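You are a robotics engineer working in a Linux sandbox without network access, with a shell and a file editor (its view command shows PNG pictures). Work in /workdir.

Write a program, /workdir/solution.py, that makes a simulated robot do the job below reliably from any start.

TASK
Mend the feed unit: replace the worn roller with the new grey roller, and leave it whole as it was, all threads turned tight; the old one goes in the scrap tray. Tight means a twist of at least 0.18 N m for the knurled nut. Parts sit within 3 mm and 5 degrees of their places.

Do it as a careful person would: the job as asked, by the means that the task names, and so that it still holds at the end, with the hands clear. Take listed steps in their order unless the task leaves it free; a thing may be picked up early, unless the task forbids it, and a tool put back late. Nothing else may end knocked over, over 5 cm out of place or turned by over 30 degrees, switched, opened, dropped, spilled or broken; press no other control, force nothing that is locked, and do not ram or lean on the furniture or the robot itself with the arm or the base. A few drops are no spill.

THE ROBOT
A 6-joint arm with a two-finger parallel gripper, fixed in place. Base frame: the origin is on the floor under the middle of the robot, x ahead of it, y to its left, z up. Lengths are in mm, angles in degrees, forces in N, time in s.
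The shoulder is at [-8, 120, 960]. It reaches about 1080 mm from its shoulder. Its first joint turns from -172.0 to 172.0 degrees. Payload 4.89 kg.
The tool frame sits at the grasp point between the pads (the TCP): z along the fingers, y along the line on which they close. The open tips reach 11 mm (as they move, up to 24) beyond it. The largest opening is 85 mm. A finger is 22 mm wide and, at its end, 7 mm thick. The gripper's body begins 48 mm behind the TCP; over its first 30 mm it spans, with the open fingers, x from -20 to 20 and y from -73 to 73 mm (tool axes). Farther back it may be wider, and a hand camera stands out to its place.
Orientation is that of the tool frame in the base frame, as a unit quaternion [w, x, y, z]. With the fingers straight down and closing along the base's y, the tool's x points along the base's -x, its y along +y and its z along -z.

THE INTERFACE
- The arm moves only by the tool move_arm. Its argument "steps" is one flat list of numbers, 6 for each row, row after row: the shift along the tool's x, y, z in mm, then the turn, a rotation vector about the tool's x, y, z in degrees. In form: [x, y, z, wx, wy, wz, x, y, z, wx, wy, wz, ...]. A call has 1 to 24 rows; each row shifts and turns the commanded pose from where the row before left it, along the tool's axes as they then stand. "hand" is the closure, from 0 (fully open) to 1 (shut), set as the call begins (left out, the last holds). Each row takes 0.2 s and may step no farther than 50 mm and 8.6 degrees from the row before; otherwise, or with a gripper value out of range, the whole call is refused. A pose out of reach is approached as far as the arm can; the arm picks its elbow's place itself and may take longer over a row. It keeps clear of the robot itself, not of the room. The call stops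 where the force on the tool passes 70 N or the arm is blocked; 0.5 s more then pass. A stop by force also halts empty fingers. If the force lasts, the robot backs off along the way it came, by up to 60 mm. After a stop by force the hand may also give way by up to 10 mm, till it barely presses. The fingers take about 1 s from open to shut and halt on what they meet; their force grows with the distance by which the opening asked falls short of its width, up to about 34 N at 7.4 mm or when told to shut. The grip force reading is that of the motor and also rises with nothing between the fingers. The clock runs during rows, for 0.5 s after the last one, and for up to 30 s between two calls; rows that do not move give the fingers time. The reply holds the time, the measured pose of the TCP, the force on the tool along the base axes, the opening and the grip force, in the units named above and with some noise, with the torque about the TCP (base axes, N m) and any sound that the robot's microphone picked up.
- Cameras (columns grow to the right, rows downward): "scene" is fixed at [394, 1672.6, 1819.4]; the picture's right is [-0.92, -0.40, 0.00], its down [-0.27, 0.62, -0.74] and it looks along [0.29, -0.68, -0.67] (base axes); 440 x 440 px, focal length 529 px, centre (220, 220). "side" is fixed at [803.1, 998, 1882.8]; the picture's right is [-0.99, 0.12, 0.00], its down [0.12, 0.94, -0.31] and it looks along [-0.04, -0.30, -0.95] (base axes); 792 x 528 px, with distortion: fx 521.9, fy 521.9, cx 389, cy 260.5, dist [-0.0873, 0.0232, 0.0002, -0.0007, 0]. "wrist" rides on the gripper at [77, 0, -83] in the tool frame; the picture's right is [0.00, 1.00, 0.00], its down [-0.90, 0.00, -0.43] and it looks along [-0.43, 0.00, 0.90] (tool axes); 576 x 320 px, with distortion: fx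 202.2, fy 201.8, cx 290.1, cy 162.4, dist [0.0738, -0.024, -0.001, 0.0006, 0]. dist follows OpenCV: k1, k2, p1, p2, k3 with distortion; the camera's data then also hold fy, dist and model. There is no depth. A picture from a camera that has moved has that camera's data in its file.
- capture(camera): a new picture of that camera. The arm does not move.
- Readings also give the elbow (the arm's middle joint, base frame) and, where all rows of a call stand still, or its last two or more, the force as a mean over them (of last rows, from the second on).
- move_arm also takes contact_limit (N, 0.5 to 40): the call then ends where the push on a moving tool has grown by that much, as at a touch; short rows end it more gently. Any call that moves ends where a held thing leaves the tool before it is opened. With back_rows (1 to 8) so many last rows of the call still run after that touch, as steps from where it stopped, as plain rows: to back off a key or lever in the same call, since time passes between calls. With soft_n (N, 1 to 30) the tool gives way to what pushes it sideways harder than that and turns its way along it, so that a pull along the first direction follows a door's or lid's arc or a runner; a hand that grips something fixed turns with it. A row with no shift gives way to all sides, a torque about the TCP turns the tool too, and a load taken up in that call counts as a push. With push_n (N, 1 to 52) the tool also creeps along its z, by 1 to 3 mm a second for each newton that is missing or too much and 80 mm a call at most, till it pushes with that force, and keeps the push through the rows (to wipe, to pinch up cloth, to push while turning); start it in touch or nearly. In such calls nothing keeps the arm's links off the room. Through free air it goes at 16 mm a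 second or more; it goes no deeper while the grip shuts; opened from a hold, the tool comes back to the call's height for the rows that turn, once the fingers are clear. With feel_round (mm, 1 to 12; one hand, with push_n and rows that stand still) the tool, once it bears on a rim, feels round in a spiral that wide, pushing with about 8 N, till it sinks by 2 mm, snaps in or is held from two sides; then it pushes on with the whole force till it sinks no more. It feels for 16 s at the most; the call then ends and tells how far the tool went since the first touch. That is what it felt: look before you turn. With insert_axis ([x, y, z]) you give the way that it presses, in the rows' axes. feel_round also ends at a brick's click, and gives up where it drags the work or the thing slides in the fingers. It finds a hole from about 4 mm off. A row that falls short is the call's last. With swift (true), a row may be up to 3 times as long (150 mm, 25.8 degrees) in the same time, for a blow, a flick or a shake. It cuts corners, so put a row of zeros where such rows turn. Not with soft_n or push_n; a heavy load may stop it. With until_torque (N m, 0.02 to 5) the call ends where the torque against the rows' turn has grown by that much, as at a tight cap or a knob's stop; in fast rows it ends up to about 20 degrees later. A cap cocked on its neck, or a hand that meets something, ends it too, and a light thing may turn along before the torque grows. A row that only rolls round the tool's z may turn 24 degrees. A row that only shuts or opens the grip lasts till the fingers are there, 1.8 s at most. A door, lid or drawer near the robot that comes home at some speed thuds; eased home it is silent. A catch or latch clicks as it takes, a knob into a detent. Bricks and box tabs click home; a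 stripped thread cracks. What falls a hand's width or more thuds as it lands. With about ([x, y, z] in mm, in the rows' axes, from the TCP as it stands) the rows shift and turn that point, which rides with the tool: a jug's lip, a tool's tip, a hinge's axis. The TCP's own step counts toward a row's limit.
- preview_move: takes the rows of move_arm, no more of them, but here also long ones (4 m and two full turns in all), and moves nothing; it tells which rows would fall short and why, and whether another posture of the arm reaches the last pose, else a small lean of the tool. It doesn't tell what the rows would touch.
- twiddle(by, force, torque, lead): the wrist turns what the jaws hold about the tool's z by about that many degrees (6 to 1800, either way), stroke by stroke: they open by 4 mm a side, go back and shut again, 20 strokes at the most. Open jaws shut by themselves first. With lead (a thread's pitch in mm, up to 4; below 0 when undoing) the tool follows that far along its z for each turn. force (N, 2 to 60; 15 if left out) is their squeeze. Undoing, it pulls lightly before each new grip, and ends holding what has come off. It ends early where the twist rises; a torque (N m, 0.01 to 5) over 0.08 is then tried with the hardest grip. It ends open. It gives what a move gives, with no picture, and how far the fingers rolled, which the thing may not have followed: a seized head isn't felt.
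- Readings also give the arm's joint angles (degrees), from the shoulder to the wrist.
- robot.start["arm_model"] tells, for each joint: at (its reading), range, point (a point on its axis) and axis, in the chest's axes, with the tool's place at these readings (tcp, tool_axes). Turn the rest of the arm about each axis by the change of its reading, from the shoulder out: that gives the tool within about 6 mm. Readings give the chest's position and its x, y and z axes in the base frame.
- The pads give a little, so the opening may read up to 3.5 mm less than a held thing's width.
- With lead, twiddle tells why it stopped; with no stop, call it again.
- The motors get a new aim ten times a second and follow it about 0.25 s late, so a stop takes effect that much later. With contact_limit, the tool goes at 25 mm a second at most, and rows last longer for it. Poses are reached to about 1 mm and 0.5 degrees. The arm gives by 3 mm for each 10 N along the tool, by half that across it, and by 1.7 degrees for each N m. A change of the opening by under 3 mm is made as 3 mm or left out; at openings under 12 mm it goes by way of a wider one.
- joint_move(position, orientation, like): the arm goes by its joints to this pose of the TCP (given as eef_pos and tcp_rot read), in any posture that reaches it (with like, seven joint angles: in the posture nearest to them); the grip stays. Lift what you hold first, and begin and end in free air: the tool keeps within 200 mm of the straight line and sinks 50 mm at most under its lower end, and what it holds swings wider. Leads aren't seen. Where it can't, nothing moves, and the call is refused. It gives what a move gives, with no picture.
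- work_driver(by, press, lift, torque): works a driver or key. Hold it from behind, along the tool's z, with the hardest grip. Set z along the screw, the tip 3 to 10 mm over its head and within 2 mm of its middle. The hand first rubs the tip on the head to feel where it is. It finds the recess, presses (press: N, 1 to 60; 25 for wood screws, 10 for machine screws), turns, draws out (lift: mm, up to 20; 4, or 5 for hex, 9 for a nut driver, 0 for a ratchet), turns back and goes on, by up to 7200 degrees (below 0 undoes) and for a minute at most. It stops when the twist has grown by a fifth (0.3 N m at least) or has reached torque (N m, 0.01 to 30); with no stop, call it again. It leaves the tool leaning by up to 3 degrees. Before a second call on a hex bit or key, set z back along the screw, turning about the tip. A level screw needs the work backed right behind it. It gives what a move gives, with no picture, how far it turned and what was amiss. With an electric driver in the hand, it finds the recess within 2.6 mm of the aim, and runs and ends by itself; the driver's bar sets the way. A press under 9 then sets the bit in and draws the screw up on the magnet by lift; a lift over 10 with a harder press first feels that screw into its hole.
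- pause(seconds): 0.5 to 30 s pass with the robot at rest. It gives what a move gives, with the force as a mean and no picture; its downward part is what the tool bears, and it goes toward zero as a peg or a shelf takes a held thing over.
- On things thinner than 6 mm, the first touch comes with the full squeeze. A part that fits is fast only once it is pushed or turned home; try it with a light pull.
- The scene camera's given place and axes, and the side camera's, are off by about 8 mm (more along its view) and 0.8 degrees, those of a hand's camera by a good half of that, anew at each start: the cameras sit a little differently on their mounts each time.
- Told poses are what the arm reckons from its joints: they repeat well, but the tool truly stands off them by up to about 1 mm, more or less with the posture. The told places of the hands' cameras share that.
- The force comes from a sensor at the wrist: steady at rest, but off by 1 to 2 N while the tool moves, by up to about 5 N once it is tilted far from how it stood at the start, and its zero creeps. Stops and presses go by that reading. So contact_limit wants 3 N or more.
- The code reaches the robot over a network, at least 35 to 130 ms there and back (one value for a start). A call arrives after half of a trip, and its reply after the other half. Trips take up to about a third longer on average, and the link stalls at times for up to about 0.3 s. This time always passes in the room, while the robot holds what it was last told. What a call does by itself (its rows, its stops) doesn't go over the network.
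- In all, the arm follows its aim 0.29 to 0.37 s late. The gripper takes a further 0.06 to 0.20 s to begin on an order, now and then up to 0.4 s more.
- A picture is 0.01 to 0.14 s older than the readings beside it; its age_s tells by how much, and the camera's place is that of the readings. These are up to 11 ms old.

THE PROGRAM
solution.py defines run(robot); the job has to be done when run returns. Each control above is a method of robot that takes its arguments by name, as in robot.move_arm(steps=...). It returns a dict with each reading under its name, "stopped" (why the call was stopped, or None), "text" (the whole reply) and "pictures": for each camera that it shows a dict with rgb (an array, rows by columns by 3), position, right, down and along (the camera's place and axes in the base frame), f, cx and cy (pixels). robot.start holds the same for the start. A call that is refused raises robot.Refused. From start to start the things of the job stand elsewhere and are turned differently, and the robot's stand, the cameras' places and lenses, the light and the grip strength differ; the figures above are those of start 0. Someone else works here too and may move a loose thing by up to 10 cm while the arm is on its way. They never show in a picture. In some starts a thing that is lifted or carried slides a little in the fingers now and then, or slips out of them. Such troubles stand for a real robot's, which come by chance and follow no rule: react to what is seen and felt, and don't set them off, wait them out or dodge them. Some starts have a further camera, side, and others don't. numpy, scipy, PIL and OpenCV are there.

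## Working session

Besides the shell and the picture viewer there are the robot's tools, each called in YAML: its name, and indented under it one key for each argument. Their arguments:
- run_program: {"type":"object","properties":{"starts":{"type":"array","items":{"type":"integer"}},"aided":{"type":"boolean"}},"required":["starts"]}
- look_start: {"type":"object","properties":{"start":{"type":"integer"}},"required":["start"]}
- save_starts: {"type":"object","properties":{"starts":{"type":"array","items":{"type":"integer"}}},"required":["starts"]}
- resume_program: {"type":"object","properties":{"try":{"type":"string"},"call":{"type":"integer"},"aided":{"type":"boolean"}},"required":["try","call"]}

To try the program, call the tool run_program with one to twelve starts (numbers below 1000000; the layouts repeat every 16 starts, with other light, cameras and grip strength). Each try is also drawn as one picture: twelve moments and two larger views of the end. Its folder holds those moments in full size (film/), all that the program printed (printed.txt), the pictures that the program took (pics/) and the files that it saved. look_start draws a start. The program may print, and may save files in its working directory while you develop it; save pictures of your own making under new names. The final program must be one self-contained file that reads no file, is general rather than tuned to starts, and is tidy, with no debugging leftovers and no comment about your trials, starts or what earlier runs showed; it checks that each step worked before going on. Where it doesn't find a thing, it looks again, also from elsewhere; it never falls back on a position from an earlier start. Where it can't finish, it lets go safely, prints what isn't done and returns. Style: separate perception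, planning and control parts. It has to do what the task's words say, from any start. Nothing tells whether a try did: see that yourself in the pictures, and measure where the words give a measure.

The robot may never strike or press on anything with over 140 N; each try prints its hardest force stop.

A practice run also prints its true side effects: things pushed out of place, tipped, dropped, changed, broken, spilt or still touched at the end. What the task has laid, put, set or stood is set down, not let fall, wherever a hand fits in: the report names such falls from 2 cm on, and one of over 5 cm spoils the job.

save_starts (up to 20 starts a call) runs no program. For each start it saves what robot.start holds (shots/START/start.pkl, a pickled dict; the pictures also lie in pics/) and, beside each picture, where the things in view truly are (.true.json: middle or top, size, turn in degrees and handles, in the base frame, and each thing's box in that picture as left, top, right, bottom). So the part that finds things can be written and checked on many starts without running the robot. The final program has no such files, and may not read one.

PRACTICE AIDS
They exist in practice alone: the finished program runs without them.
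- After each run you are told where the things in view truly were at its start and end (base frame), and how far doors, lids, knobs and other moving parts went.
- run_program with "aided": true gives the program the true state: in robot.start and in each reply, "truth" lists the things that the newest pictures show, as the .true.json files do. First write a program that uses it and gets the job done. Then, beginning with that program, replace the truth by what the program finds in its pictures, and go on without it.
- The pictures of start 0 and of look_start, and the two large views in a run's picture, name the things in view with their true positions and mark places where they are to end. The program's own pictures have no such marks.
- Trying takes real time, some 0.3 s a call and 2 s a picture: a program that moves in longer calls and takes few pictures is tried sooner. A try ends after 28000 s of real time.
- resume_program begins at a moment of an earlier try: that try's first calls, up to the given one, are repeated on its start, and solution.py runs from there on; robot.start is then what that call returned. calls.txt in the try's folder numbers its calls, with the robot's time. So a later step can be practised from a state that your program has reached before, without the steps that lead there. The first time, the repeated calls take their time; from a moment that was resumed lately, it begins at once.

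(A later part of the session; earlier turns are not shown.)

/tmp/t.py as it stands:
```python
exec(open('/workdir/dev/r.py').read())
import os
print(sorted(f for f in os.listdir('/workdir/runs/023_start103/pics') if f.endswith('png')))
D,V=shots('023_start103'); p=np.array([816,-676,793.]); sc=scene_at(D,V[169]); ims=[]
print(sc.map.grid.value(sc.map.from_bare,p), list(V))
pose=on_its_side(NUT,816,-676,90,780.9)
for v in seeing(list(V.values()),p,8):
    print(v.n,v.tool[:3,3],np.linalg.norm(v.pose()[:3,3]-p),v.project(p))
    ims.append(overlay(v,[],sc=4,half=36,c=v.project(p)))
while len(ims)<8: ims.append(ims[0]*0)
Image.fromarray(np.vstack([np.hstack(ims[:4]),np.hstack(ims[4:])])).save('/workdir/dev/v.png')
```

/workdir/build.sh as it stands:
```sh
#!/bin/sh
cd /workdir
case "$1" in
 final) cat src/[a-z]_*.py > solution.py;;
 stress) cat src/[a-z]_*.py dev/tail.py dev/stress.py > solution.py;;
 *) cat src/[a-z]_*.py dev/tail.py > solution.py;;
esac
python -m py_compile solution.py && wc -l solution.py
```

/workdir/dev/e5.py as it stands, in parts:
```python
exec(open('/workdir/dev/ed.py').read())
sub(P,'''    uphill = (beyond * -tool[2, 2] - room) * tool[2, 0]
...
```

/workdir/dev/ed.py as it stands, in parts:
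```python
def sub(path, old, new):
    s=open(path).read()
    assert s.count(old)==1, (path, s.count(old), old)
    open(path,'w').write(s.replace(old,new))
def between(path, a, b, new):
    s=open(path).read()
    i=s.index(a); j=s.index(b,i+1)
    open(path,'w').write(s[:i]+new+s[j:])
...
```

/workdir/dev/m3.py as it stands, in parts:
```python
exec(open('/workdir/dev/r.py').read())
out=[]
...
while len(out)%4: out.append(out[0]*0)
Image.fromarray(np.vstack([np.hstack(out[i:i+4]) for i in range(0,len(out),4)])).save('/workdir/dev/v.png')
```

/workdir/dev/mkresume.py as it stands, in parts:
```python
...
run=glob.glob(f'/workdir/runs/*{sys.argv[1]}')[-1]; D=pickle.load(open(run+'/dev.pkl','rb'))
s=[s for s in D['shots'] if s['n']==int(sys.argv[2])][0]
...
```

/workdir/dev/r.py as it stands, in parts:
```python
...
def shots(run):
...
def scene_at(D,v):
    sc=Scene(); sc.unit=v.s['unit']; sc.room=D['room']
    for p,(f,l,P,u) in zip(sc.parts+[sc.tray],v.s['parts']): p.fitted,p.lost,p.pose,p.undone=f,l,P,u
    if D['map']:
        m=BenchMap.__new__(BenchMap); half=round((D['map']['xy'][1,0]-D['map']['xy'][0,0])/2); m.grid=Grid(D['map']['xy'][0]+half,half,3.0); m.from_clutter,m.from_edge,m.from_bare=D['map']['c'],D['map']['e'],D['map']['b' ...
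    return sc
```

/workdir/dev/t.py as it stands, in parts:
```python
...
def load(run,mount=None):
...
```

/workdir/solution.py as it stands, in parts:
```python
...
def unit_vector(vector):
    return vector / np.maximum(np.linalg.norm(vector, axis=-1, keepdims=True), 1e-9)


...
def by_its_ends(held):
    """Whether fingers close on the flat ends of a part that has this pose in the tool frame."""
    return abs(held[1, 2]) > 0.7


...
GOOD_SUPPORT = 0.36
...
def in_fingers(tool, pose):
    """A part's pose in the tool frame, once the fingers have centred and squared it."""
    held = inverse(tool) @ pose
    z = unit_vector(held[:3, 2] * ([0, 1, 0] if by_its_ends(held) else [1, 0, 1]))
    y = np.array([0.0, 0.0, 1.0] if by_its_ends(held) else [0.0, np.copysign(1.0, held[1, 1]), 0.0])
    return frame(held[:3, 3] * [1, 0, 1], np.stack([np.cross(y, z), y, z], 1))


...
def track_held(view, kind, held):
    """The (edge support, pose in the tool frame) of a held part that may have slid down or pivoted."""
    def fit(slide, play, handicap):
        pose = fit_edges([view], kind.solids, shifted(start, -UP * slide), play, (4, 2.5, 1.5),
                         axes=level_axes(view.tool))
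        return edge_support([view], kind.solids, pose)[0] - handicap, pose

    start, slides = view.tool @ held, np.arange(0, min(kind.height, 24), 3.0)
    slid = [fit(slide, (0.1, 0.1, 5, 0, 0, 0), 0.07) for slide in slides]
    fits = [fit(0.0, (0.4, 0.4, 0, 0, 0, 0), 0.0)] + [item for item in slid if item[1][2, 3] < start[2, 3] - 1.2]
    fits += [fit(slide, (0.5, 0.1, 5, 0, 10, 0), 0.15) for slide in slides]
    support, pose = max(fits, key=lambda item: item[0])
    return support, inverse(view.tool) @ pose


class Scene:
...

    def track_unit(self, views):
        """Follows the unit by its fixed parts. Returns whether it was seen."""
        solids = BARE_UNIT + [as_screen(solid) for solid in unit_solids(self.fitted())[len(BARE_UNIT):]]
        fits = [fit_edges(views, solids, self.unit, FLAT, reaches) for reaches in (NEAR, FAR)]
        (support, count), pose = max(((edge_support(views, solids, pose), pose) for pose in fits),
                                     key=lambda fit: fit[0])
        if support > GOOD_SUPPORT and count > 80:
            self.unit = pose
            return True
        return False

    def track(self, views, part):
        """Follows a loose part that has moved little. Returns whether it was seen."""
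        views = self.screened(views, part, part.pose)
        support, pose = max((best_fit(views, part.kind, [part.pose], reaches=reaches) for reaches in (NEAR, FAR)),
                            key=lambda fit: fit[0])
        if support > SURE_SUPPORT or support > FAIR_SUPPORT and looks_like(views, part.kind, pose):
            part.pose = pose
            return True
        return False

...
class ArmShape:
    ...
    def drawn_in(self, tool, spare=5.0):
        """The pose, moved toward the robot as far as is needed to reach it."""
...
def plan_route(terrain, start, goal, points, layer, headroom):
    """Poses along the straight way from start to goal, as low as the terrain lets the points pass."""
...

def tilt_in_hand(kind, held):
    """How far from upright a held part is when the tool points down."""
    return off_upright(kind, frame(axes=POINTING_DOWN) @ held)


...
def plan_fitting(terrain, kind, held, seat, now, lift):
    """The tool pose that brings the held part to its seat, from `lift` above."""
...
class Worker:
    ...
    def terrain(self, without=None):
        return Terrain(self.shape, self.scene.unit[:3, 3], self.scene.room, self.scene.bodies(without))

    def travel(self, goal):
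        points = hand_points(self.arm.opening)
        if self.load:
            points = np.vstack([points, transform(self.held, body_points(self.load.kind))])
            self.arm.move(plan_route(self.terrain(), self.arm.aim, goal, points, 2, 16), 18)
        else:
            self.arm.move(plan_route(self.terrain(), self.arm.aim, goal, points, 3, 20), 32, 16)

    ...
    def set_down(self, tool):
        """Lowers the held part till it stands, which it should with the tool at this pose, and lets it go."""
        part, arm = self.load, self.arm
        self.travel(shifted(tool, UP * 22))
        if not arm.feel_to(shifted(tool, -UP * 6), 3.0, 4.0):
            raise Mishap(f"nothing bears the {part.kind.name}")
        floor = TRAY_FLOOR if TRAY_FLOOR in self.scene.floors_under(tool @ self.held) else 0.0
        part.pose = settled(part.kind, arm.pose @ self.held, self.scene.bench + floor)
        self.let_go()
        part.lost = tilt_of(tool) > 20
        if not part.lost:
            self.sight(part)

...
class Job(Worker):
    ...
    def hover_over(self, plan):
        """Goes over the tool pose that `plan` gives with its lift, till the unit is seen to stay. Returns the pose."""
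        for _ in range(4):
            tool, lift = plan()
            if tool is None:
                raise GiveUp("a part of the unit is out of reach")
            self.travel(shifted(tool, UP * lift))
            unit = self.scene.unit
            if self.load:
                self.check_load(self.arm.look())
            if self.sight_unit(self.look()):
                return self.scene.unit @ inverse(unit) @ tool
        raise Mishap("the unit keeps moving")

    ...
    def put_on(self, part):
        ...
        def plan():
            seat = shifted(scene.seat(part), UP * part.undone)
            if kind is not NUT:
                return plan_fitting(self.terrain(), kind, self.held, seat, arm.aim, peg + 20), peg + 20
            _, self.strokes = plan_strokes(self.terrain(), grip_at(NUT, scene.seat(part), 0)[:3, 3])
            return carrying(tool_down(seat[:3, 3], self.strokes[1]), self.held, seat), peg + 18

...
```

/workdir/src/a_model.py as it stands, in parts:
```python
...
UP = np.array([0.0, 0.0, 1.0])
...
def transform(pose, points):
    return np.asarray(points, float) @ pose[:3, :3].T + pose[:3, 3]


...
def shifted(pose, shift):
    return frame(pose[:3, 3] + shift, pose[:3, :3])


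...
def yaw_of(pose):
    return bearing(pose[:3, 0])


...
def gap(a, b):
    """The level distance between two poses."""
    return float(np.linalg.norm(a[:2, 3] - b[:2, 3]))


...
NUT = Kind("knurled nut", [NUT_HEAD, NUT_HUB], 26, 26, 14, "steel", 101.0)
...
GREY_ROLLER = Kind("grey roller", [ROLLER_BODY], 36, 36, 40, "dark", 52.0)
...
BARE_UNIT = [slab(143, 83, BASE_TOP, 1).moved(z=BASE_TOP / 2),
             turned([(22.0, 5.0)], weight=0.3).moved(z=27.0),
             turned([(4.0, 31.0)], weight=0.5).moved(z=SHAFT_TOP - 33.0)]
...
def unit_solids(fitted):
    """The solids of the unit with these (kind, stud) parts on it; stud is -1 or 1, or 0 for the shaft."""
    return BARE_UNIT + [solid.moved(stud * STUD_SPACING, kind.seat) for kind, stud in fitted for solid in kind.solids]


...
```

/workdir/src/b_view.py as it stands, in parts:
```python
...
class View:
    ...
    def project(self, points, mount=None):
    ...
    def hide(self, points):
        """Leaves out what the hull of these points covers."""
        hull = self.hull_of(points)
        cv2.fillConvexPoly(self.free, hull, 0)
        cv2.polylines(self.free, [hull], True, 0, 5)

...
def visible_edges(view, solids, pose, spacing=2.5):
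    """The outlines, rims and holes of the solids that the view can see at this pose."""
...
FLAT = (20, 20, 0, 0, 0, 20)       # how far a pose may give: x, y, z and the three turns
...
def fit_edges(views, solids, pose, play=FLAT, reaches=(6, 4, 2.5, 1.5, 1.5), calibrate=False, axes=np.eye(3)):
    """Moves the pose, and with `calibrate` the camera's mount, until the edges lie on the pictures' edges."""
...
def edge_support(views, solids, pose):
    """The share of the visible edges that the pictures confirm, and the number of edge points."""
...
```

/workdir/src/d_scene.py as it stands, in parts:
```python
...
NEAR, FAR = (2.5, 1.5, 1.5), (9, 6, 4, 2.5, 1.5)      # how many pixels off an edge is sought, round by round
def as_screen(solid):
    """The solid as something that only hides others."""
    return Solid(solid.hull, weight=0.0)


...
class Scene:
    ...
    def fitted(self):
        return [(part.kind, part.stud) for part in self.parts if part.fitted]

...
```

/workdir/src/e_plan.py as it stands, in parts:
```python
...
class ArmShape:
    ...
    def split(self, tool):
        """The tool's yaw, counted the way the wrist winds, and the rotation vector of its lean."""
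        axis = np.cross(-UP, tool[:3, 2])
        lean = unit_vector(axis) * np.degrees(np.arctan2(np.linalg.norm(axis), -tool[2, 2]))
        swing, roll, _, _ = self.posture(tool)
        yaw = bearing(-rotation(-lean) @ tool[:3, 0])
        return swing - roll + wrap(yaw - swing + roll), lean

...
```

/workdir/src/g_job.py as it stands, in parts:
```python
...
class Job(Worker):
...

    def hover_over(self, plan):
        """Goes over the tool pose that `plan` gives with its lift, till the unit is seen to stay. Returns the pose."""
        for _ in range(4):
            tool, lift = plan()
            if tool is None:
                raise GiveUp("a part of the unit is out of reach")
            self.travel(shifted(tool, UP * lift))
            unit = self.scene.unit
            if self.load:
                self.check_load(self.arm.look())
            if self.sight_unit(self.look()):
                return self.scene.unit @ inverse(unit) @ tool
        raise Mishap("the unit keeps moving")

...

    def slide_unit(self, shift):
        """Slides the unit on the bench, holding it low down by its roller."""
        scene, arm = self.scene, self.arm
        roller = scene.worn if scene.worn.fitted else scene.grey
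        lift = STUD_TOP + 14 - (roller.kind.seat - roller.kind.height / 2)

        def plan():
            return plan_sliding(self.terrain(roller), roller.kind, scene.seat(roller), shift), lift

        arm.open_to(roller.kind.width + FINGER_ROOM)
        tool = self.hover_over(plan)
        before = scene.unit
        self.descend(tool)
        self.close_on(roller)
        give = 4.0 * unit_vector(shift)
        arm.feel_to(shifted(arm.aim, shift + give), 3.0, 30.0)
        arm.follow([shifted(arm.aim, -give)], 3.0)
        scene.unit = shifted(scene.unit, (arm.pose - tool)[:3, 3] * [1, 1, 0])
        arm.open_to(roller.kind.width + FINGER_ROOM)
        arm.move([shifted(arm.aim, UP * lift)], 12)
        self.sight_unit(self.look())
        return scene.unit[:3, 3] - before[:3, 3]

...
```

```bash
cd /workdir; cat > dev/n1.py <<'EOF'
exec(open('/workdir/dev/r.py').read())
def draw(v, solids, pose, k=2, col=(0,255,0), im=None):
    im=cv2.resize(v.rgb,None,fx=k,fy=k,interpolation=cv2.INTER_CUBIC) if im is None else im
    e=visible_edges(v,solids,pose)
    for p in v.project(transform(pose,e.points)): cv2.circle(im,(int(p[0]*k+k/2),int(p[1]*k+k/2)),1,col,-1)
    return im
D,V=shots('026_start117'); v=V[258]; held=v.s['held']
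a=draw(v,GREY_ROLLER.solids,shifted(v.tool@held,-UP*24))
D,V=shots('026_start112'); v=V[310]; sc=scene_at(D,v)
v.hide(transform(v.tool@v.s['held'],NUT.hull))
sol=BARE_UNIT+[as_screen(s) for s in unit_solids(sc.fitted())[len(BARE_UNIT):]]
b=draw(v,sol,sc.unit); print(edge_support([v],sol,sc.unit))
for R in (NEAR,FAR,(1.5,1.5)):
    P=fit_edges([v],sol,sc.unit,FLAT,R); print(P[:3,3],yaw_of(P),edge_support([v],sol,P))
P=fit_edges([v],sol,sc.unit,FLAT,NEAR)
b=draw(v,sol,P,col=(255,0,0),im=b)
Image.fromarray(np.vstack([a,b])).save('/workdir/dev/v.png')
D,V=shots('026_start115')
ims=[cv2.resize(V[n].rgb[60:300,130:450],None,fx=2,fy=2,interpolation=cv2.INTER_CUBIC) for n in (276,317,203,333)]
Image.fromarray(np.vstack([np.hstack(ims[:2]),np.hstack(ims[2:])])).save('/workdir/dev/v2.png')
EOF
python dev/n1.py
```

```text
(np.float64(0.4261699078222557), 162.0)
[597.52 505.07 779.55] 130.656083953365 (np.float64(0.4808830892934343), 163.0)
[593.79 509.96 779.55] 130.74798241469713 (np.float64(0.48099403258322726), 160.0)
[597.47 505.06 779.55] 130.59887628323256 (np.float64(0.47666475802370506), 163.0)
```

View /workdir/dev/v.png

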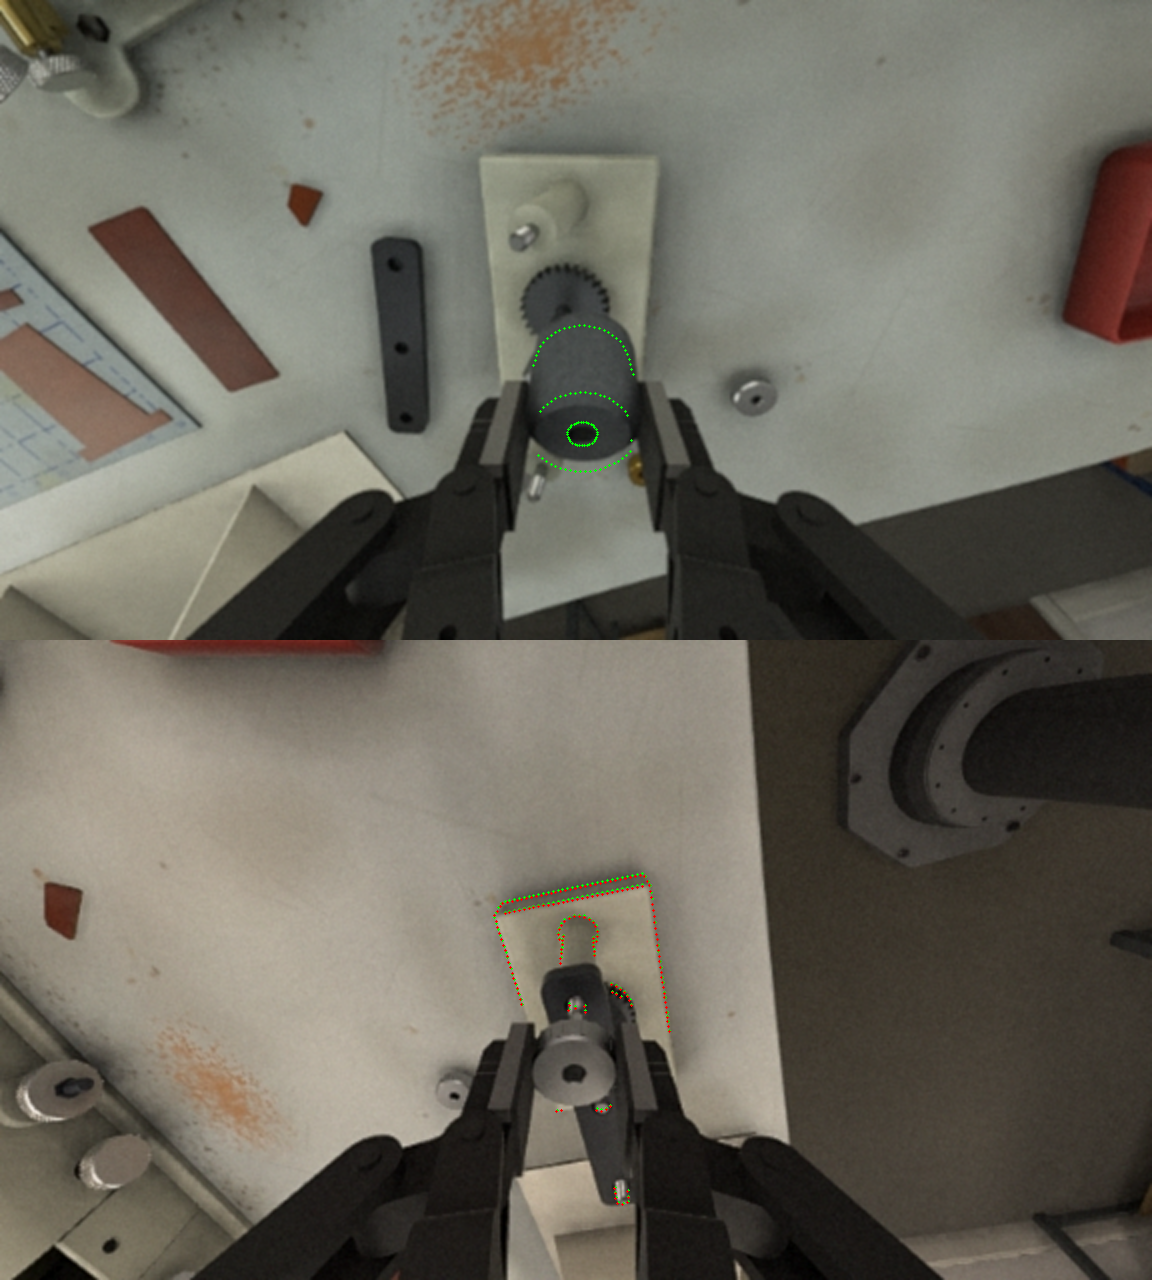

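View /workdir/dev/v2.png

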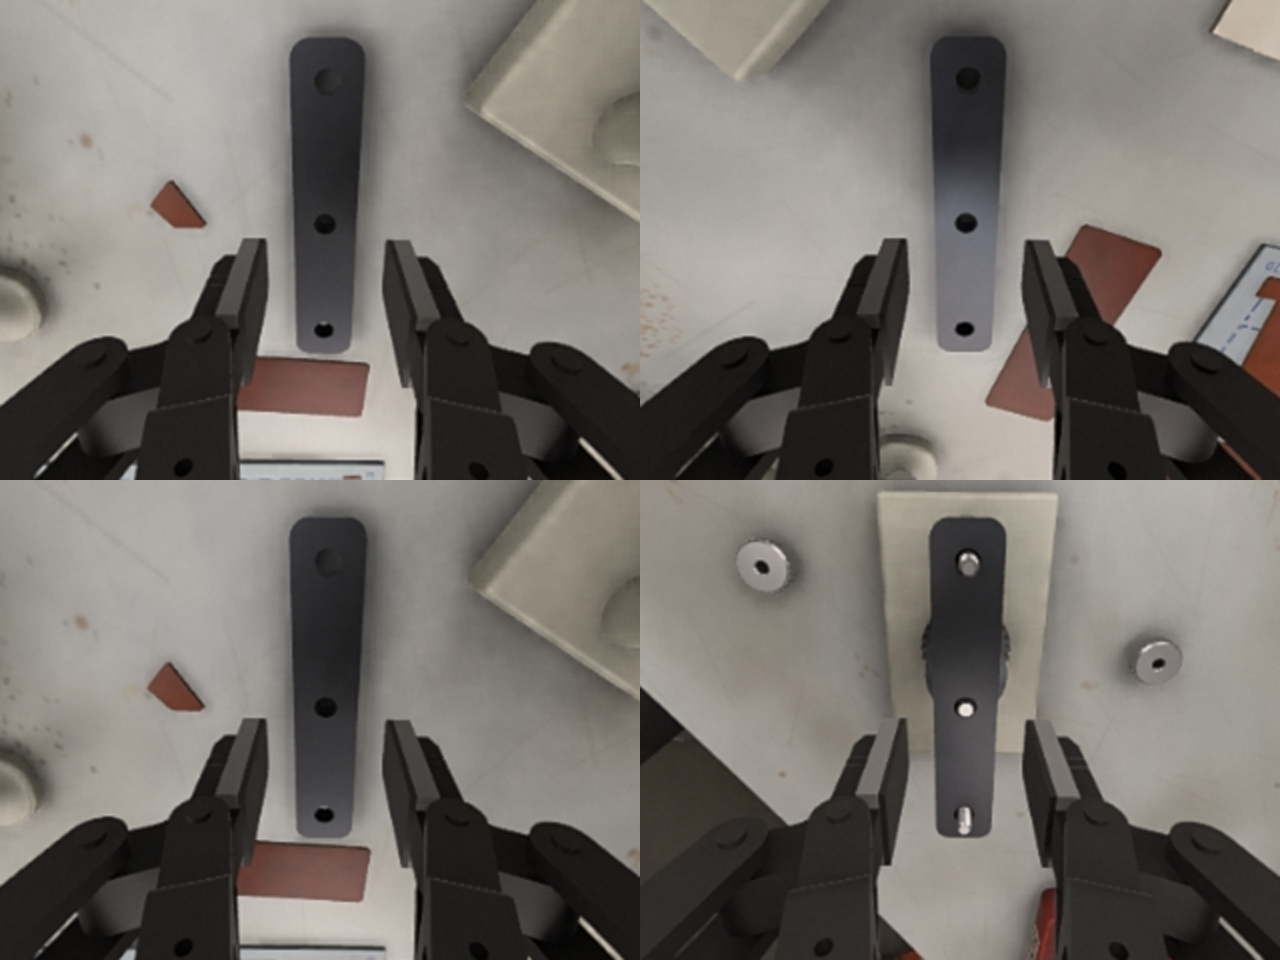

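```bash
cd /workdir; cat dev/ed.py; cat dev/mkresume.py; cat > dev/n2.py <<'EOF'
exec(open('/workdir/dev/r.py').read())
import sys
from multiprocessing import Pool
def one(run):
    out=[]
    D,V=shots(run); L=list(V.values())
    for i,v in enumerate(L):
        last=v.tag.split('/')[-1]
        if last not in ('hover_over','slide_unit','fit'): continue
        sc=scene_at(D,v)
        if v.s['load'] is not None: v.hide(transform(v.tool@v.s['held'],sc.parts[v.s['load']].kind.hull))
        full=unit_solids(sc.fitted())
        sol=BARE_UNIT+[as_screen(s) for s in full[len(BARE_UNIT):]]
        fits=[fit_edges([v],sol,sc.unit,FLAT,R) for R in (NEAR,FAR)]
        if gap(*fits)>1.5:
            nxt=[w.s['unit'] for w in L[i+1:i+9]]
            out.append('%s %d %s gap %.1f  bare %s full %s  later gaps %s'%(run[-12:],v.n,last,gap(*fits),['%.2f'%edge_support([v],sol,P)[0] for P in fits],['%.2f'%edge_support([v],full,P)[0] for P in fits],['%.1f'%np.median([gap(P,u) for u in nxt[2:]]) for P in fits]))
    return out
runs=sorted(glob.glob('/workdir/runs/02[256]_start*'))
with Pool(6) as p:
    for o in p.map(one,runs):
        for l in o: print(l)
EOF
python dev/n2.py 2>&1 | grep -v Warn | tail -70
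```

```text
def sub(path, old, new):
    s=open(path).read()
    assert s.count(old)==1, (path, s.count(old), old)
    open(path,'w').write(s.replace(old,new))
def between(path, a, b, new):
    s=open(path).read()
    i=s.index(a); j=s.index(b,i+1)
    open(path,'w').write(s[:i]+new+s[j:])
A,V,C,R,S,P,F,J=['/workdir/src/'+n+'.py' for n in 'a_model b_view c_search d_room d_scene e_plan f_control g_job'.split()]
# mkresume.py run n : solution.py that goes on from capture n of that run with the state of that moment
import pickle,sys,glob,zlib,base64,os,numpy as np
run=glob.glob(f'/workdir/runs/*{sys.argv[1]}')[-1]; D=pickle.load(open(run+'/dev.pkl','rb'))
s=[s for s in D['shots'] if s['n']==int(sys.argv[2])][0]
m={k:(v.astype(np.float16) if k!='xy' else v) for k,v in D['map'].items()}
st=dict(room=D['room'].astype(np.float32),map=m,start={k:v for k,v in D['start'].items() if k not in('truth','text')},mount=s['mount'],unit=s['unit'],parts=s['parts'],n=s['n'],eye=s['pic']['position'],reading={k:s['reading'][k] for k in ('eef_pos','tcp_rot')},bulk=len(D['room'])<18000)
os.system('/workdir/build.sh '+(sys.argv[3] if len(sys.argv)>3 else ''))
open('/workdir/solution.py','a').write('''
import zlib, base64
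_ST = pickle.loads(zlib.decompress(base64.b64decode(%r)))
_init3 = Worker.__init__
def _init4(s, robot):
    robot.start = dict(_ST['start'], **robot.start); _init3(s, robot); sc = s.scene; _STATE['n'] = _ST['n']
    sc.unit, sc.room = _ST['unit'], _ST['room'].astype(float); s.arm.mount[:] = _ST['mount']
    for p, (f, l, P, u) in zip(sc.parts + [sc.tray], _ST['parts']): p.fitted, p.lost, p.pose, p.undone = f, l, P, u
    m = sc.map = BenchMap.__new__(BenchMap); M = _ST['map']; half = round((M['xy'][1, 0] - M['xy'][0, 0]) / 2); m.grid = Grid(M['xy'][0] + half, half, 3.0)
    m.from_clutter, m.from_edge, m.from_bare = (M[k].astype(float) for k in 'ceb')
    s.arm.reply = _ST['reading']; s.arm.eye = transform(inverse(s.arm.pose), _ST['eye']); s.arm.reply = robot.start
    if _ST['bulk']: sc.room = np.vstack([sc.room, m.bulk(sc.room, sc.bodies() + boards(sc.room, sc.bench), sc.bench)]); sc.clear_room()
Worker.__init__ = _init4
''' % base64.b64encode(zlib.compress(pickle.dumps(st),9)).decode())
print(os.path.getsize('/workdir/solution.py'))
025_start106 306 hover_over gap 5.0  bare ['0.58', '0.56'] full ['0.56', '0.49']  later gaps ['0.3', '5.0']
025_start107 508 hover_over gap 8.6  bare ['0.08', '0.55'] full ['0.06', '0.55']  later gaps ['9.3', '0.8']
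025_start107 510 hover_over gap 1.6  bare ['0.47', '0.52'] full ['0.47', '0.56']  later gaps ['1.3', '0.4']
025_start108 63 hover_over gap 2.1  bare ['0.60', '0.46'] full ['0.50', '0.38']  later gaps ['0.6', '1.7']
025_start109 271 fit gap 4.6  bare ['0.20', '0.54'] full ['0.18', '0.54']  later gaps ['4.6', '0.0']
025_start109 320 hover_over gap 4.5  bare ['0.45', '0.48'] full ['0.45', '0.38']  later gaps ['4.5', '0.0']
025_start109 321 hover_over gap 4.5  bare ['0.46', '0.49'] full ['0.45', '0.39']  later gaps ['4.5', '0.0']
025_start109 559 hover_over gap 2.1  bare ['0.45', '0.49'] full ['0.45', '0.26']  later gaps ['7.9', '6.9']
025_start110 62 hover_over gap 2.2  bare ['0.65', '0.48'] full ['0.70', '0.40']  later gaps ['0.2', '2.1']
025_start110 192 hover_over gap 2.2  bare ['0.61', '0.61'] full ['0.65', '0.60']  later gaps ['0.4', '1.9']
025_start110 205 hover_over gap 2.0  bare ['0.57', '0.64'] full ['0.52', '0.63']  later gaps ['1.7', '0.3']
025_start110 300 hover_over gap 5.7  bare ['0.59', '0.50'] full ['0.55', '0.37']  later gaps ['0.1', '5.8']
025_start110 301 hover_over gap 5.6  bare ['0.58', '0.49'] full ['0.54', '0.37']  later gaps ['0.5', '5.7']
025_start110 443 hover_over gap 2.4  bare ['0.66', '0.50'] full ['0.69', '0.39']  later gaps ['0.3', '2.3']
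025_start111 127 hover_over gap 2.2  bare ['0.55', '0.45'] full ['0.60', '0.31']  later gaps ['1.5', '2.6']
025_start111 298 hover_over gap 2.9  bare ['0.75', '0.80'] full ['0.75', '0.80']  later gaps ['2.7', '0.3']
025_start111 299 hover_over gap 2.9  bare ['0.76', '0.81'] full ['0.76', '0.81']  later gaps ['2.6', '0.4']
025_start111 318 hover_over gap 5.9  bare ['0.63', '0.52'] full ['0.66', '0.47']  later gaps ['0.1', '6.0']
025_start111 319 hover_over gap 5.9  bare ['0.62', '0.52'] full ['0.65', '0.46']  later gaps ['0.3', '6.2']
026_start112 72 hover_over gap 2.0  bare ['0.65', '0.48'] full ['0.56', '0.38']  later gaps ['0.5', '2.5']
026_start112 137 hover_over gap 2.0  bare ['0.58', '0.43'] full ['0.53', '0.32']  later gaps ['0.6', '1.8']
026_start112 216 hover_over gap 1.8  bare ['0.50', '0.49'] full ['0.53', '0.48']  later gaps ['0.2', '1.6']
026_start112 250 hover_over gap 2.2  bare ['0.50', '0.48'] full ['0.50', '0.48']  later gaps ['1.8', '1.6']
026_start112 251 hover_over gap 2.0  bare ['0.51', '0.48'] full ['0.51', '0.48']  later gaps ['1.6', '1.3']
026_start112 289 hover_over gap 2.4  bare ['0.46', '0.55'] full ['0.46', '0.55']  later gaps ['0.4', '2.7']
026_start112 290 hover_over gap 1.9  bare ['0.44', '0.52'] full ['0.44', '0.52']  later gaps ['0.7', '2.6']
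026_start112 298 fit gap 1.8  bare ['0.42', '0.60'] full ['0.58', '0.55']  later gaps ['3.4', '3.1']
026_start112 310 hover_over gap 6.1  bare ['0.48', '0.48'] full ['0.46', '0.39']  later gaps ['6.4', '12.5']
026_start112 324 hover_over gap 4.8  bare ['0.34', '0.56'] full ['0.33', '0.63']  later gaps ['11.2', '6.5']
026_start112 544 slide_unit gap 1.6  bare ['0.53', '0.52'] full ['0.50', '0.47']  later gaps ['0.8', '0.8']
026_start113 62 hover_over gap 2.7  bare ['0.57', '0.54'] full ['0.39', '0.22']  later gaps ['0.4', '2.7']
026_start113 320 hover_over gap 4.2  bare ['0.47', '0.51'] full ['0.49', '0.40']  later gaps ['4.2', '0.0']
026_start113 321 hover_over gap 4.2  bare ['0.47', '0.52'] full ['0.50', '0.40']  later gaps ['2.3', '2.1']
026_start113 398 hover_over gap 3.7  bare ['0.43', '0.55'] full ['0.16', '0.42']  later gaps ['3.8', '0.6']
026_start113 399 hover_over gap 4.2  bare ['0.43', '0.61'] full ['0.16', '0.47']  later gaps ['3.9', '0.3']
026_start113 467 hover_over gap 1.5  bare ['0.61', '0.49'] full ['0.52', '0.37']  later gaps ['0.5', '1.1']
026_start114 62 hover_over gap 2.5  bare ['0.64', '0.46'] full ['0.64', '0.33']  later gaps ['0.2', '2.6']
026_start114 208 hover_over gap 1.9  bare ['0.54', '0.59'] full ['0.50', '0.59']  later gaps ['1.5', '0.3']
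026_start114 289 hover_over gap 2.4  bare ['0.71', '0.74'] full ['0.71', '0.74']  later gaps ['1.7', '0.7']
026_start114 290 hover_over gap 2.4  bare ['0.69', '0.72'] full ['0.69', '0.72']  later gaps ['1.8', '0.7']
026_start114 309 hover_over gap 6.0  bare ['0.54', '0.50'] full ['0.49', '0.36']  later gaps ['0.1', '6.0']
026_start114 310 hover_over gap 6.0  bare ['0.53', '0.50'] full ['0.50', '0.37']  later gaps ['0.3', '5.8']
026_start114 461 hover_over gap 2.2  bare ['0.64', '0.47'] full ['0.65', '0.35']  later gaps ['0.1', '2.1']
026_start115 347 hover_over gap 5.1  bare ['0.63', '0.53'] full ['0.63', '0.46']  later gaps ['0.0', '5.1']
026_start115 348 hover_over gap 5.1  bare ['0.64', '0.54'] full ['0.63', '0.47']  later gaps ['0.4', '5.4']
026_start116 364 hover_over gap 4.7  bare ['0.61', '0.55'] full ['0.60', '0.47']  later gaps ['0.3', '4.8']
026_start117 75 hover_over gap 5.6  bare ['0.51', '0.49'] full ['0.58', '0.30']  later gaps ['0.3', '5.2']
026_start117 351 hover_over gap 2.5  bare ['0.54', '0.42'] full ['0.59', '0.28']  later gaps ['0.0', '2.5']
026_start117 352 hover_over gap 2.4  bare ['0.55', '0.43'] full ['0.61', '0.28']  later gaps ['0.2', '2.4']
026_start117 425 hover_over gap 2.2  bare ['0.56', '0.40'] full ['0.54', '0.35']  later gaps ['24.3', '23.6']
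026_start117 488 hover_over gap 5.5  bare ['0.53', '0.49'] full ['0.58', '0.30']  later gaps ['24.0', '19.2']
026_start118 63 hover_over gap 2.2  bare ['0.64', '0.62'] full ['0.50', '0.50']  later gaps ['5.7', '6.5']
026_start118 138 hover_over gap 2.0  bare ['0.54', '0.45'] full ['0.54', '0.32']  later gaps ['1.0', '1.9']
026_start118 310 hover_over gap 5.5  bare ['0.56', '0.46'] full ['0.54', '0.39']  later gaps ['0.0', '5.6']
026_start118 311 hover_over gap 5.5  bare ['0.57', '0.47'] full ['0.56', '0.40']  later gaps ['2.4', '7.8']
026_start118 390 hover_over gap 5.9  bare ['0.39', '0.61'] full ['0.26', '0.52']  later gaps ['5.9', '3.1']
026_start118 391 hover_over gap 4.9  bare ['0.37', '0.60'] full ['0.26', '0.50']  later gaps ['5.2', '5.4']
026_start118 484 slide_unit gap 1.5  bare ['0.60', '0.63'] full ['0.53', '0.56']  later gaps ['0.7', '1.0']
026_start119 314 hover_over gap 2.6  bare ['0.45', '0.46'] full ['0.48', '0.38']  later gaps ['1.6', '1.2']
026_start120 394 hover_over gap 2.2  bare ['0.60', '0.47'] full ['0.49', '0.42']  later gaps ['23.5', '23.0']
026_start120 395 hover_over gap 2.2  bare ['0.60', '0.47'] full ['0.49', '0.42']  later gaps ['23.7', '23.2']
026_start120 462 hover_over gap 2.2  bare ['0.66', '0.50'] full ['0.58', '0.39']  later gaps ['23.5', '22.2']
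026_start121 293 hover_over gap 2.6  bare ['0.54', '0.55'] full ['0.54', '0.46']  later gaps ['0.1', '2.7']
026_start121 294 hover_over gap 2.7  bare ['0.55', '0.55'] full ['0.54', '0.46']  later gaps ['0.2', '2.6']
026_start122 321 hover_over gap 4.9  bare ['0.57', '0.55'] full ['0.56', '0.45']  later gaps ['0.1', '4.8']
026_start122 322 hover_over gap 5.0  bare ['0.58', '0.54'] full ['0.56', '0.45']  later gaps ['0.4', '5.3']
026_start123 295 hover_over gap 2.6  bare ['0.67', '0.74'] full ['0.67', '0.74']  later gaps ['0.0', '2.6']
026_start123 296 hover_over gap 2.5  bare ['0.67', '0.75'] full ['0.67', '0.75']  later gaps ['0.0', '2.6']
026_start123 304 fit gap 2.6  bare ['0.65', '0.72'] full ['0.53', '0.66']  later gaps ['2.0', '0.6']
026_start123 454 hover_over gap 1.9  bare ['0.41', '0.47'] full ['0.36', '0.53']  later gaps ['1.7', '0.5']
```

```bash
cd /workdir; cp -r src src_bak6; python - <<'EOF'
exec(open('/workdir/dev/ed.py').read())
between(S,'    def track_unit(self, views):','    def track(self, views, part):','''    def track_unit(self, views):
        """Follows the unit by its fixed parts; the loose ones decide between two fits. Returns whether it was seen."""
        whole = unit_solids(self.fitted())
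        fixed = BARE_UNIT + [as_screen(solid) for solid in whole[len(BARE_UNIT):]]
        pose = max((fit_edges(views, fixed, self.unit, FLAT, reaches) for reaches in (NEAR, FAR)),
                   key=lambda pose: edge_support(views, whole, pose))
        support, count = edge_support(views, fixed, pose)
        if support > GOOD_SUPPORT and count > 80:
            self.unit = pose
            return True
        return False

''')
sub(S,'''    z = unit_vector(held[:3, 2] * ([0, 1, 0] if by_its_ends(held) else [1, 0, 1]))
    y = np.array([0.0, 0.0, 1.0] if by_its_ends(held) else [0.0, np.copysign(1.0, held[1, 1]), 0.0])
''','''    z = unit_vector(held[:3, 2] * ([0, 1, 0] if by_its_ends(held) else [1, 0, 1]))
    across = 2 if by_its_ends(held) else 1
    y = np.eye(3)[across] * np.copysign(1.0, held[across, 1])
''')
sub(S,"np.arange(0, min(kind.height, 24), 3.0)","np.arange(0, min(kind.height, 28), 3.0)")
sub(P,'''def tilt_in_hand(kind, held):''','''def clearance(kind):
    """The room that is kept under a carried part; it may slide down in the fingers by most of its height."""
    return max(16.0, 0.85 * kind.height)


def tilt_in_hand(kind, held):''')
sub(J,"plan_route(self.terrain(), self.arm.aim, goal, points, 2, 16), 18)","plan_route(self.terrain(), self.arm.aim, goal, points, 2, clearance(self.load.kind)), 18)")
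sub(J,"        self.travel(shifted(tool, UP * 22))\n","        self.travel(shifted(tool, UP * (clearance(part.kind) + 6)))\n")
sub(J,"            self.travel(shifted(tool, UP * lift))\n","            self.travel(self.shape.drawn_in(shifted(tool, UP * lift), 3.0))\n")
sub(J,'''                return plan_fitting(self.terrain(), kind, self.held, seat, arm.aim, peg + 20), peg + 20
''','''                return plan_fitting(self.terrain(), kind, self.held, seat, arm.aim, peg + 20), peg + clearance(kind) + 4
''')
EOF
./build.sh final; awk 'length>120{print FILENAME": "FNR": "length}' solution.py; python dev/mkresume.py 026_start117 250
```

```text
2324 solution.py
2408 solution.py
491253
```

resume_program:
  try: "026_start117"
  call: 250
  aided: true

```text
start 117: the program ran to its end; ended at 846 s after 248 calls; force stops 0; side effects: none; picture: runs/027_start117/film.png
truly, at the start (base frame, mm): feed unit middle [633.0, 657.0, 831.0], turned 20.0 degrees; drive gear middle [633.0, 657.0, 807.0], turned 20.0 degrees; grey roller middle [674.0, 548.0, 800.0], turned 126.0 degrees; bridge plate middle [633.0, 657.0, 869.0], turned 20.0 degrees; knurled nut middle [584.0, 639.0, 881.0], turned 20.0 degrees; knurled nut middle [681.0, 675.0, 881.0], turned 20.0 degrees; worn roller middle [633.0, 657.0, 832.0], turned 20.0 degrees; scrap top [774.0, 342.0, 784.0], turned -54.0 degrees; feed unit leaflet middle [242.0, 819.0, 913.0], turned -43.0 degrees
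truly, at the end (base frame, mm): feed unit middle [618.0, 638.0, 831.0], turned 24.0 degrees; drive gear middle [618.0, 638.0, 807.0], turned 24.0 degrees; grey roller middle [618.0, 638.0, 832.0], turned -143.0 degrees; bridge plate middle [618.0, 638.0, 869.0], turned 24.0 degrees; knurled nut middle [570.0, 617.0, 881.0], turned 146.0 degrees; knurled nut middle [666.0, 659.0, 881.0], turned -173.0 degrees; worn roller middle [774.0, 343.0, 804.0], turned 6.0 degrees; scrap top [774.0, 342.0, 784.0], turned -54.0 degrees; scrap tray middle [774.0, 342.0, 794.0], turned -54.0 degrees; speed dial middle [922.0, 464.0, 834.0], turned to -45.0 degrees (shut -45.0, open 45.0); skiver switch middle [887.0, 501.0, 831.0], turned to 9.0 degrees (shut 9.0, open -9.0); bench brush middle [1020.0, 280.0, 798.0], turned -45.0 degrees; chestnut leather offcut middle [813.0, 601.0, 781.0], turned -95.0 degrees; burnishing wheel middle [1087.0, 440.0, 875.0], turned to 0.0 degrees (shut 0.0, open 360.0); burnisher switch middle [1092.0, 314.0, 817.0], turned to 9.0 degrees (shut 9.0, open -9.0); hand wheel middle [969.0, 658.0, 846.0], turned to 0.0 degrees (shut 0.0, open 360.0)
truly, parts that move: foot lift lever turns from 0 (shut) to 60 (open) degrees: -0 at the start, -0 to -0 on the way, -0 at the end; brown leather turns from 0 (shut) to 80 (open) degrees: 0.6 at the start, -0 to 0.6 on the way, 0.6 at the end; thickness dial turns from -60 (shut) to 120 (open) degrees: 0 at the start, 0 to 0 on the way, 0 at the end; small knurled knob turns from -180 (shut) to 180 (open) degrees: 0 at the start, 0 to 0 on the way, 0 at the end; presser foot slides from 0 (shut) to 8 (open) mm: 0.4 at the start, 0.4 to 0.4 on the way, 0.4 at the end; wide knurled knob turns from -180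 (shut) to 180 (open) degrees: 0 at the start, 0 to 0 on the way, 0 at the end; spindle feed knob turns from -180 (shut) to 180 (open) degrees: 0 at the start, 0 to 0 on the way, 0 at the end; brown leather turns from 0 (shut) to 80 (open) degrees: 0.6 at the start, 0.6 to 0.6 on the way, 0.6 at the end
Trying again: the knurled nut is not where it was
Done: the grey roller is in, both nuts are tight and the worn roller is in the tray.
sim 846 real 504 cpu 24 calls 498
```

```bash
cd /workdir; awk '$1<=290' runs/027_start117/log.txt | cut -c1-200 | grep -v '> travel' | head -60; awk 'length>120{print FILENAME": "FNR": "length}' src/*.py
```

```text
 250    0.0  > fit grey roller
 250    0.0   > make_room 
 250    0.0   > fetch grey roller
 250    0.0    > pick grey roller
 250    0.0     = plan_grip 0 [674.0 548.3 804.8 y-60.0 t0.0] 48.0 cpu 0.1
 251  426.2      . 2 {'swift': True} [673.9, 548.2, 869.7] y120 t0.2 F [-0.4, 0.1, 0.1] Mz -0.01 o 48.3 
 252  426.2     = track grey roller True [674.1 548.3 800.0 y0.0 t0.0] err [0.1 0.3 0. ] yaw 126.0 tilt 0 0.77/115 0.77/115 cpu 0.0
 253  427.5     . 3 {'swift': False} [674.2, 548.7, 855.5] y120 t0.2 F [-1.1, 0.3, 0.1] Mz 0.0 o 48.3 
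 253  427.5     > descend 
 254  430.4      . 11 {'contact_limit': 5.0} [674.0, 548.4, 805.0] y120 t0.2 F [-0.6, 0.0, 0.1] Mz 0.0 o 48.3 
 255  430.4     = track grey roller True [674.1 548.0 800.0 y0.0 t0.0] err [ 0.1 -0.   0. ] yaw 126.0 tilt 0 0.69/179 0.69/179 cpu 0.0
 256  432.6     . 1 {'hand': 1.0} [674.0, 548.4, 805.1] y120 t0.2 F [-0.1, -0.4, 0.1] Mz 0.0 o 35.7 
 257  432.6     = grip grey roller was [0.4 0.0 5.1 y0.0 t0.0] now [0.5 -0.3 5.1 y-0.0 t0.0] err [ 0.5  0.1 -0. ] yaw 126.0 tilt 0 0.67/115
 257  432.6     > lift 
 258  435.4      . 7 {'contact_limit': 9.0} [674.0, 548.6, 830.3] y120 t0.2 F [0.1, -0.1, -0.8] Mz -0.02 o 35.4 
 258  435.4   > put_on grey roller
 258  435.4    > hover_over 
 259  439.4      . 16 {'swift': False} [615.3, 638.9, 939.1] y-159 t0.2 F [-0.3, -0.4, -1.6] Mz -0.01 o 35.4 
 260  439.4     = held grey roller was [0.5 -0.3 5.1 y-0.0 t0.0] now [0.5 -0.1 32.2 y-0.0 t0.0] err [-1.3 -0.7 -2.1] yaw -147.0 tilt 0 0.63 
 261  439.4     = track_unit  True [614.4 639.3 780.0 y21.6 t0.0] err [0.4 0.3 0. ] yaw 22.0 tilt 0 0.60/230 0.60/230 0.60/230 cpu 0.1
 262  440.8    . 2 {'swift': False} [614.1, 638.9, 933.5] y-159 t0.2 F [-0.4, 0.0, -1.4] Mz 0.0 o 35.4 
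 263  442.9    . 19 {'contact_limit': 5.0} [614.4, 638.8, 912.3] y-159 t0.2 F [-0.8, -1.0, -2.8] Mz 0.01 o 34.7 S 8: contact; the commanded pose now lies on the row's line,
 264  450.1    . 2 {'push_n': 10, 'feel_round': 3.0} [612.4, 638.2, 862.2] y-159 t0.3 F [0.0, 0.0, 0.9] Mz 0.02 o 34.7 S 2: it sank and bears again, or is held from two sides; the
 265  451.0    . 1  [612.3, 638.3, 863.7] y-159 t0.3 F [-0.4, -0.4, -1.2] Mz 0.0 o 34.7 
 266  452.3    . 2 {'contact_limit': 5.0} [612.5, 638.1, 862.1] y-159 t0.3 F [0.1, 0.0, -0.2] Mz 0.01 o 34.7 S 2: contact; the commanded pose now lies on the row's line,
 266  452.3   > let_go 
 267  453.4    . 1 {'hand': 0.44} [612.5, 638.1, 862.1] y-159 t0.3 F [0.2, 0.0, 0.0] Mz 0.0 o 48.3 
 268  455.5    . 7 {'swift': False} [612.0, 638.1, 924.0] y-159 t0.3 F [0.1, 0.1, -0.3] Mz -0.01 o 48.3 
 269  455.5   = track_unit  True [614.6 639.1 780.0 y21.7 t0.0] err [-0.4  0.1  0. ] yaw 22.0 tilt 0 0.50/403 0.51/403 0.51/332 cpu 0.1
 269  455.5   = is_seated grey roller True err [ 0.6  0.1 -0. ] yaw -145.0 tilt 0 0.48/103 cpu 0.0
 269  455.5  > fit brass bush
 269  455.5   > make_room 
 269  455.5   > fetch brass bush
 269  455.5    > pick brass bush
 269  455.5     = plan_grip 0 [506.2 543.8 805.7 y20.0 t0.0] 34.0 cpu 0.1
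 270  457.1     . 1 {'hand': 0.6} [611.9, 638.2, 923.9] y-159 t0.3 F [0.0, 0.2, -0.4] Mz -0.01 o 34.3 
 271  459.4      . 8 {'swift': True} [505.8, 544.1, 842.7] y-160 t0.3 F [-0.1, -0.2, -0.2] Mz 0.01 o 34.3 
 272  459.4     = track brass bush True [506.3 543.6 786.0 y15.1 t0.0] err [0.3 0.6 0. ] yaw 14.0 tilt 0 0.69/73 0.69/73 cpu 0.0
 273  460.7     . 3 {'swift': False} [506.5, 543.4, 827.8] y-160 t0.2 F [-0.1, 0.4, -0.2] Mz 0.01 o 34.3 
 273  460.7     > descend 
 274  462.4      . 5 {'contact_limit': 5.0} [506.6, 543.5, 806.1] y-160 t0.2 F [0.0, -0.2, 0.0] Mz 0.0 o 34.3 
 275  462.4     = track brass bush True [506.3 543.8 786.0 y15.1 t0.0] err [0.3 0.8 0. ] yaw 14.0 tilt 0 0.61/94 0.61/94 cpu 0.0
 276  464.0     . 1 {'hand': 1.0} [506.6, 543.6, 806.0] y-160 t0.2 F [0.0, 0.0, 0.1] Mz 0.01 o 21.8 
 277  464.0     = grip brass bush was [-0.2 -0.0 20.0 y0.0 t0.1] now [-0.2 -0.4 20.0 y-0.0 t0.1] err [ 0.2  1.  -0. ] yaw 14.0 tilt 0 0.64/68
 277  464.0     > lift 
 278  466.1      . 7 {'contact_limit': 9.0} [506.3, 543.4, 830.5] y-160 t0.2 F [-0.1, 0.3, -1.0] Mz -0.02 o 21.8 
 278  466.1   > put_on brass bush
 278  466.1    > hover_over 
 279  469.5      . 13 {'swift': False} [614.7, 639.1, 922.3] y-158 t0.2 F [-0.5, -0.1, -1.2] Mz -0.01 o 21.8 
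 280  469.5     = held brass bush was [-0.2 -0.4 20.0 y-0.0 t0.1] now [-0.2 -0.3 20.0 y-0.0 t0.1] err [-0.7  0.3  0.3] yaw 15.0 tilt 0 0.52 
 281  469.5     = track_unit  True [614.1 639.1 780.0 y21.7 t0.0] err [-0.9  0.1  0. ] yaw 22.0 tilt 0 0.54/324 0.54/324 0.55/255 cpu 0.1
 282  471.1    . 3 {'swift': False} [614.7, 638.9, 906.8] y-158 t0.2 F [-0.3, -0.2, -0.4] Mz 0.02 o 21.8 
 283  473.7    . 9 {'contact_limit': 5.0} [614.5, 638.8, 877.8] y-158 t0.2 F [0.0, 0.6, 0.5] Mz 0.0 o 21.8 S 9: contact; the commanded pose now lies on the row's line,
 283  473.7   > let_go 
 284  475.0    . 1 {'hand': 0.6} [614.5, 638.8, 877.8] y-158 t0.2 F [-0.2, 0.1, -0.1] Mz 0.01 o 33.7 
 285  476.5    . 4 {'swift': False} [614.4, 638.9, 912.0] y-158 t0.2 F [-0.3, 0.7, -0.6] Mz -0.01 o 33.7 
 286  476.5   = track_unit  True [614.2 639.0 780.0 y21.9 t0.0] err [-0.8 -0.   0. ] yaw 22.0 tilt 0 0.54/418 0.54/418 0.54/316 cpu 0.1
 286  476.5   = is_seated brass bush True err [ 0.2 -0.  -0. ] yaw 15.0 tilt 0 0.44/75 cpu 0.0
 286  476.5  > fit bridge plate
 286  476.5   > make_room 
```

```bash
cd /workdir; ./build.sh
```

```text
2408 solution.py
```

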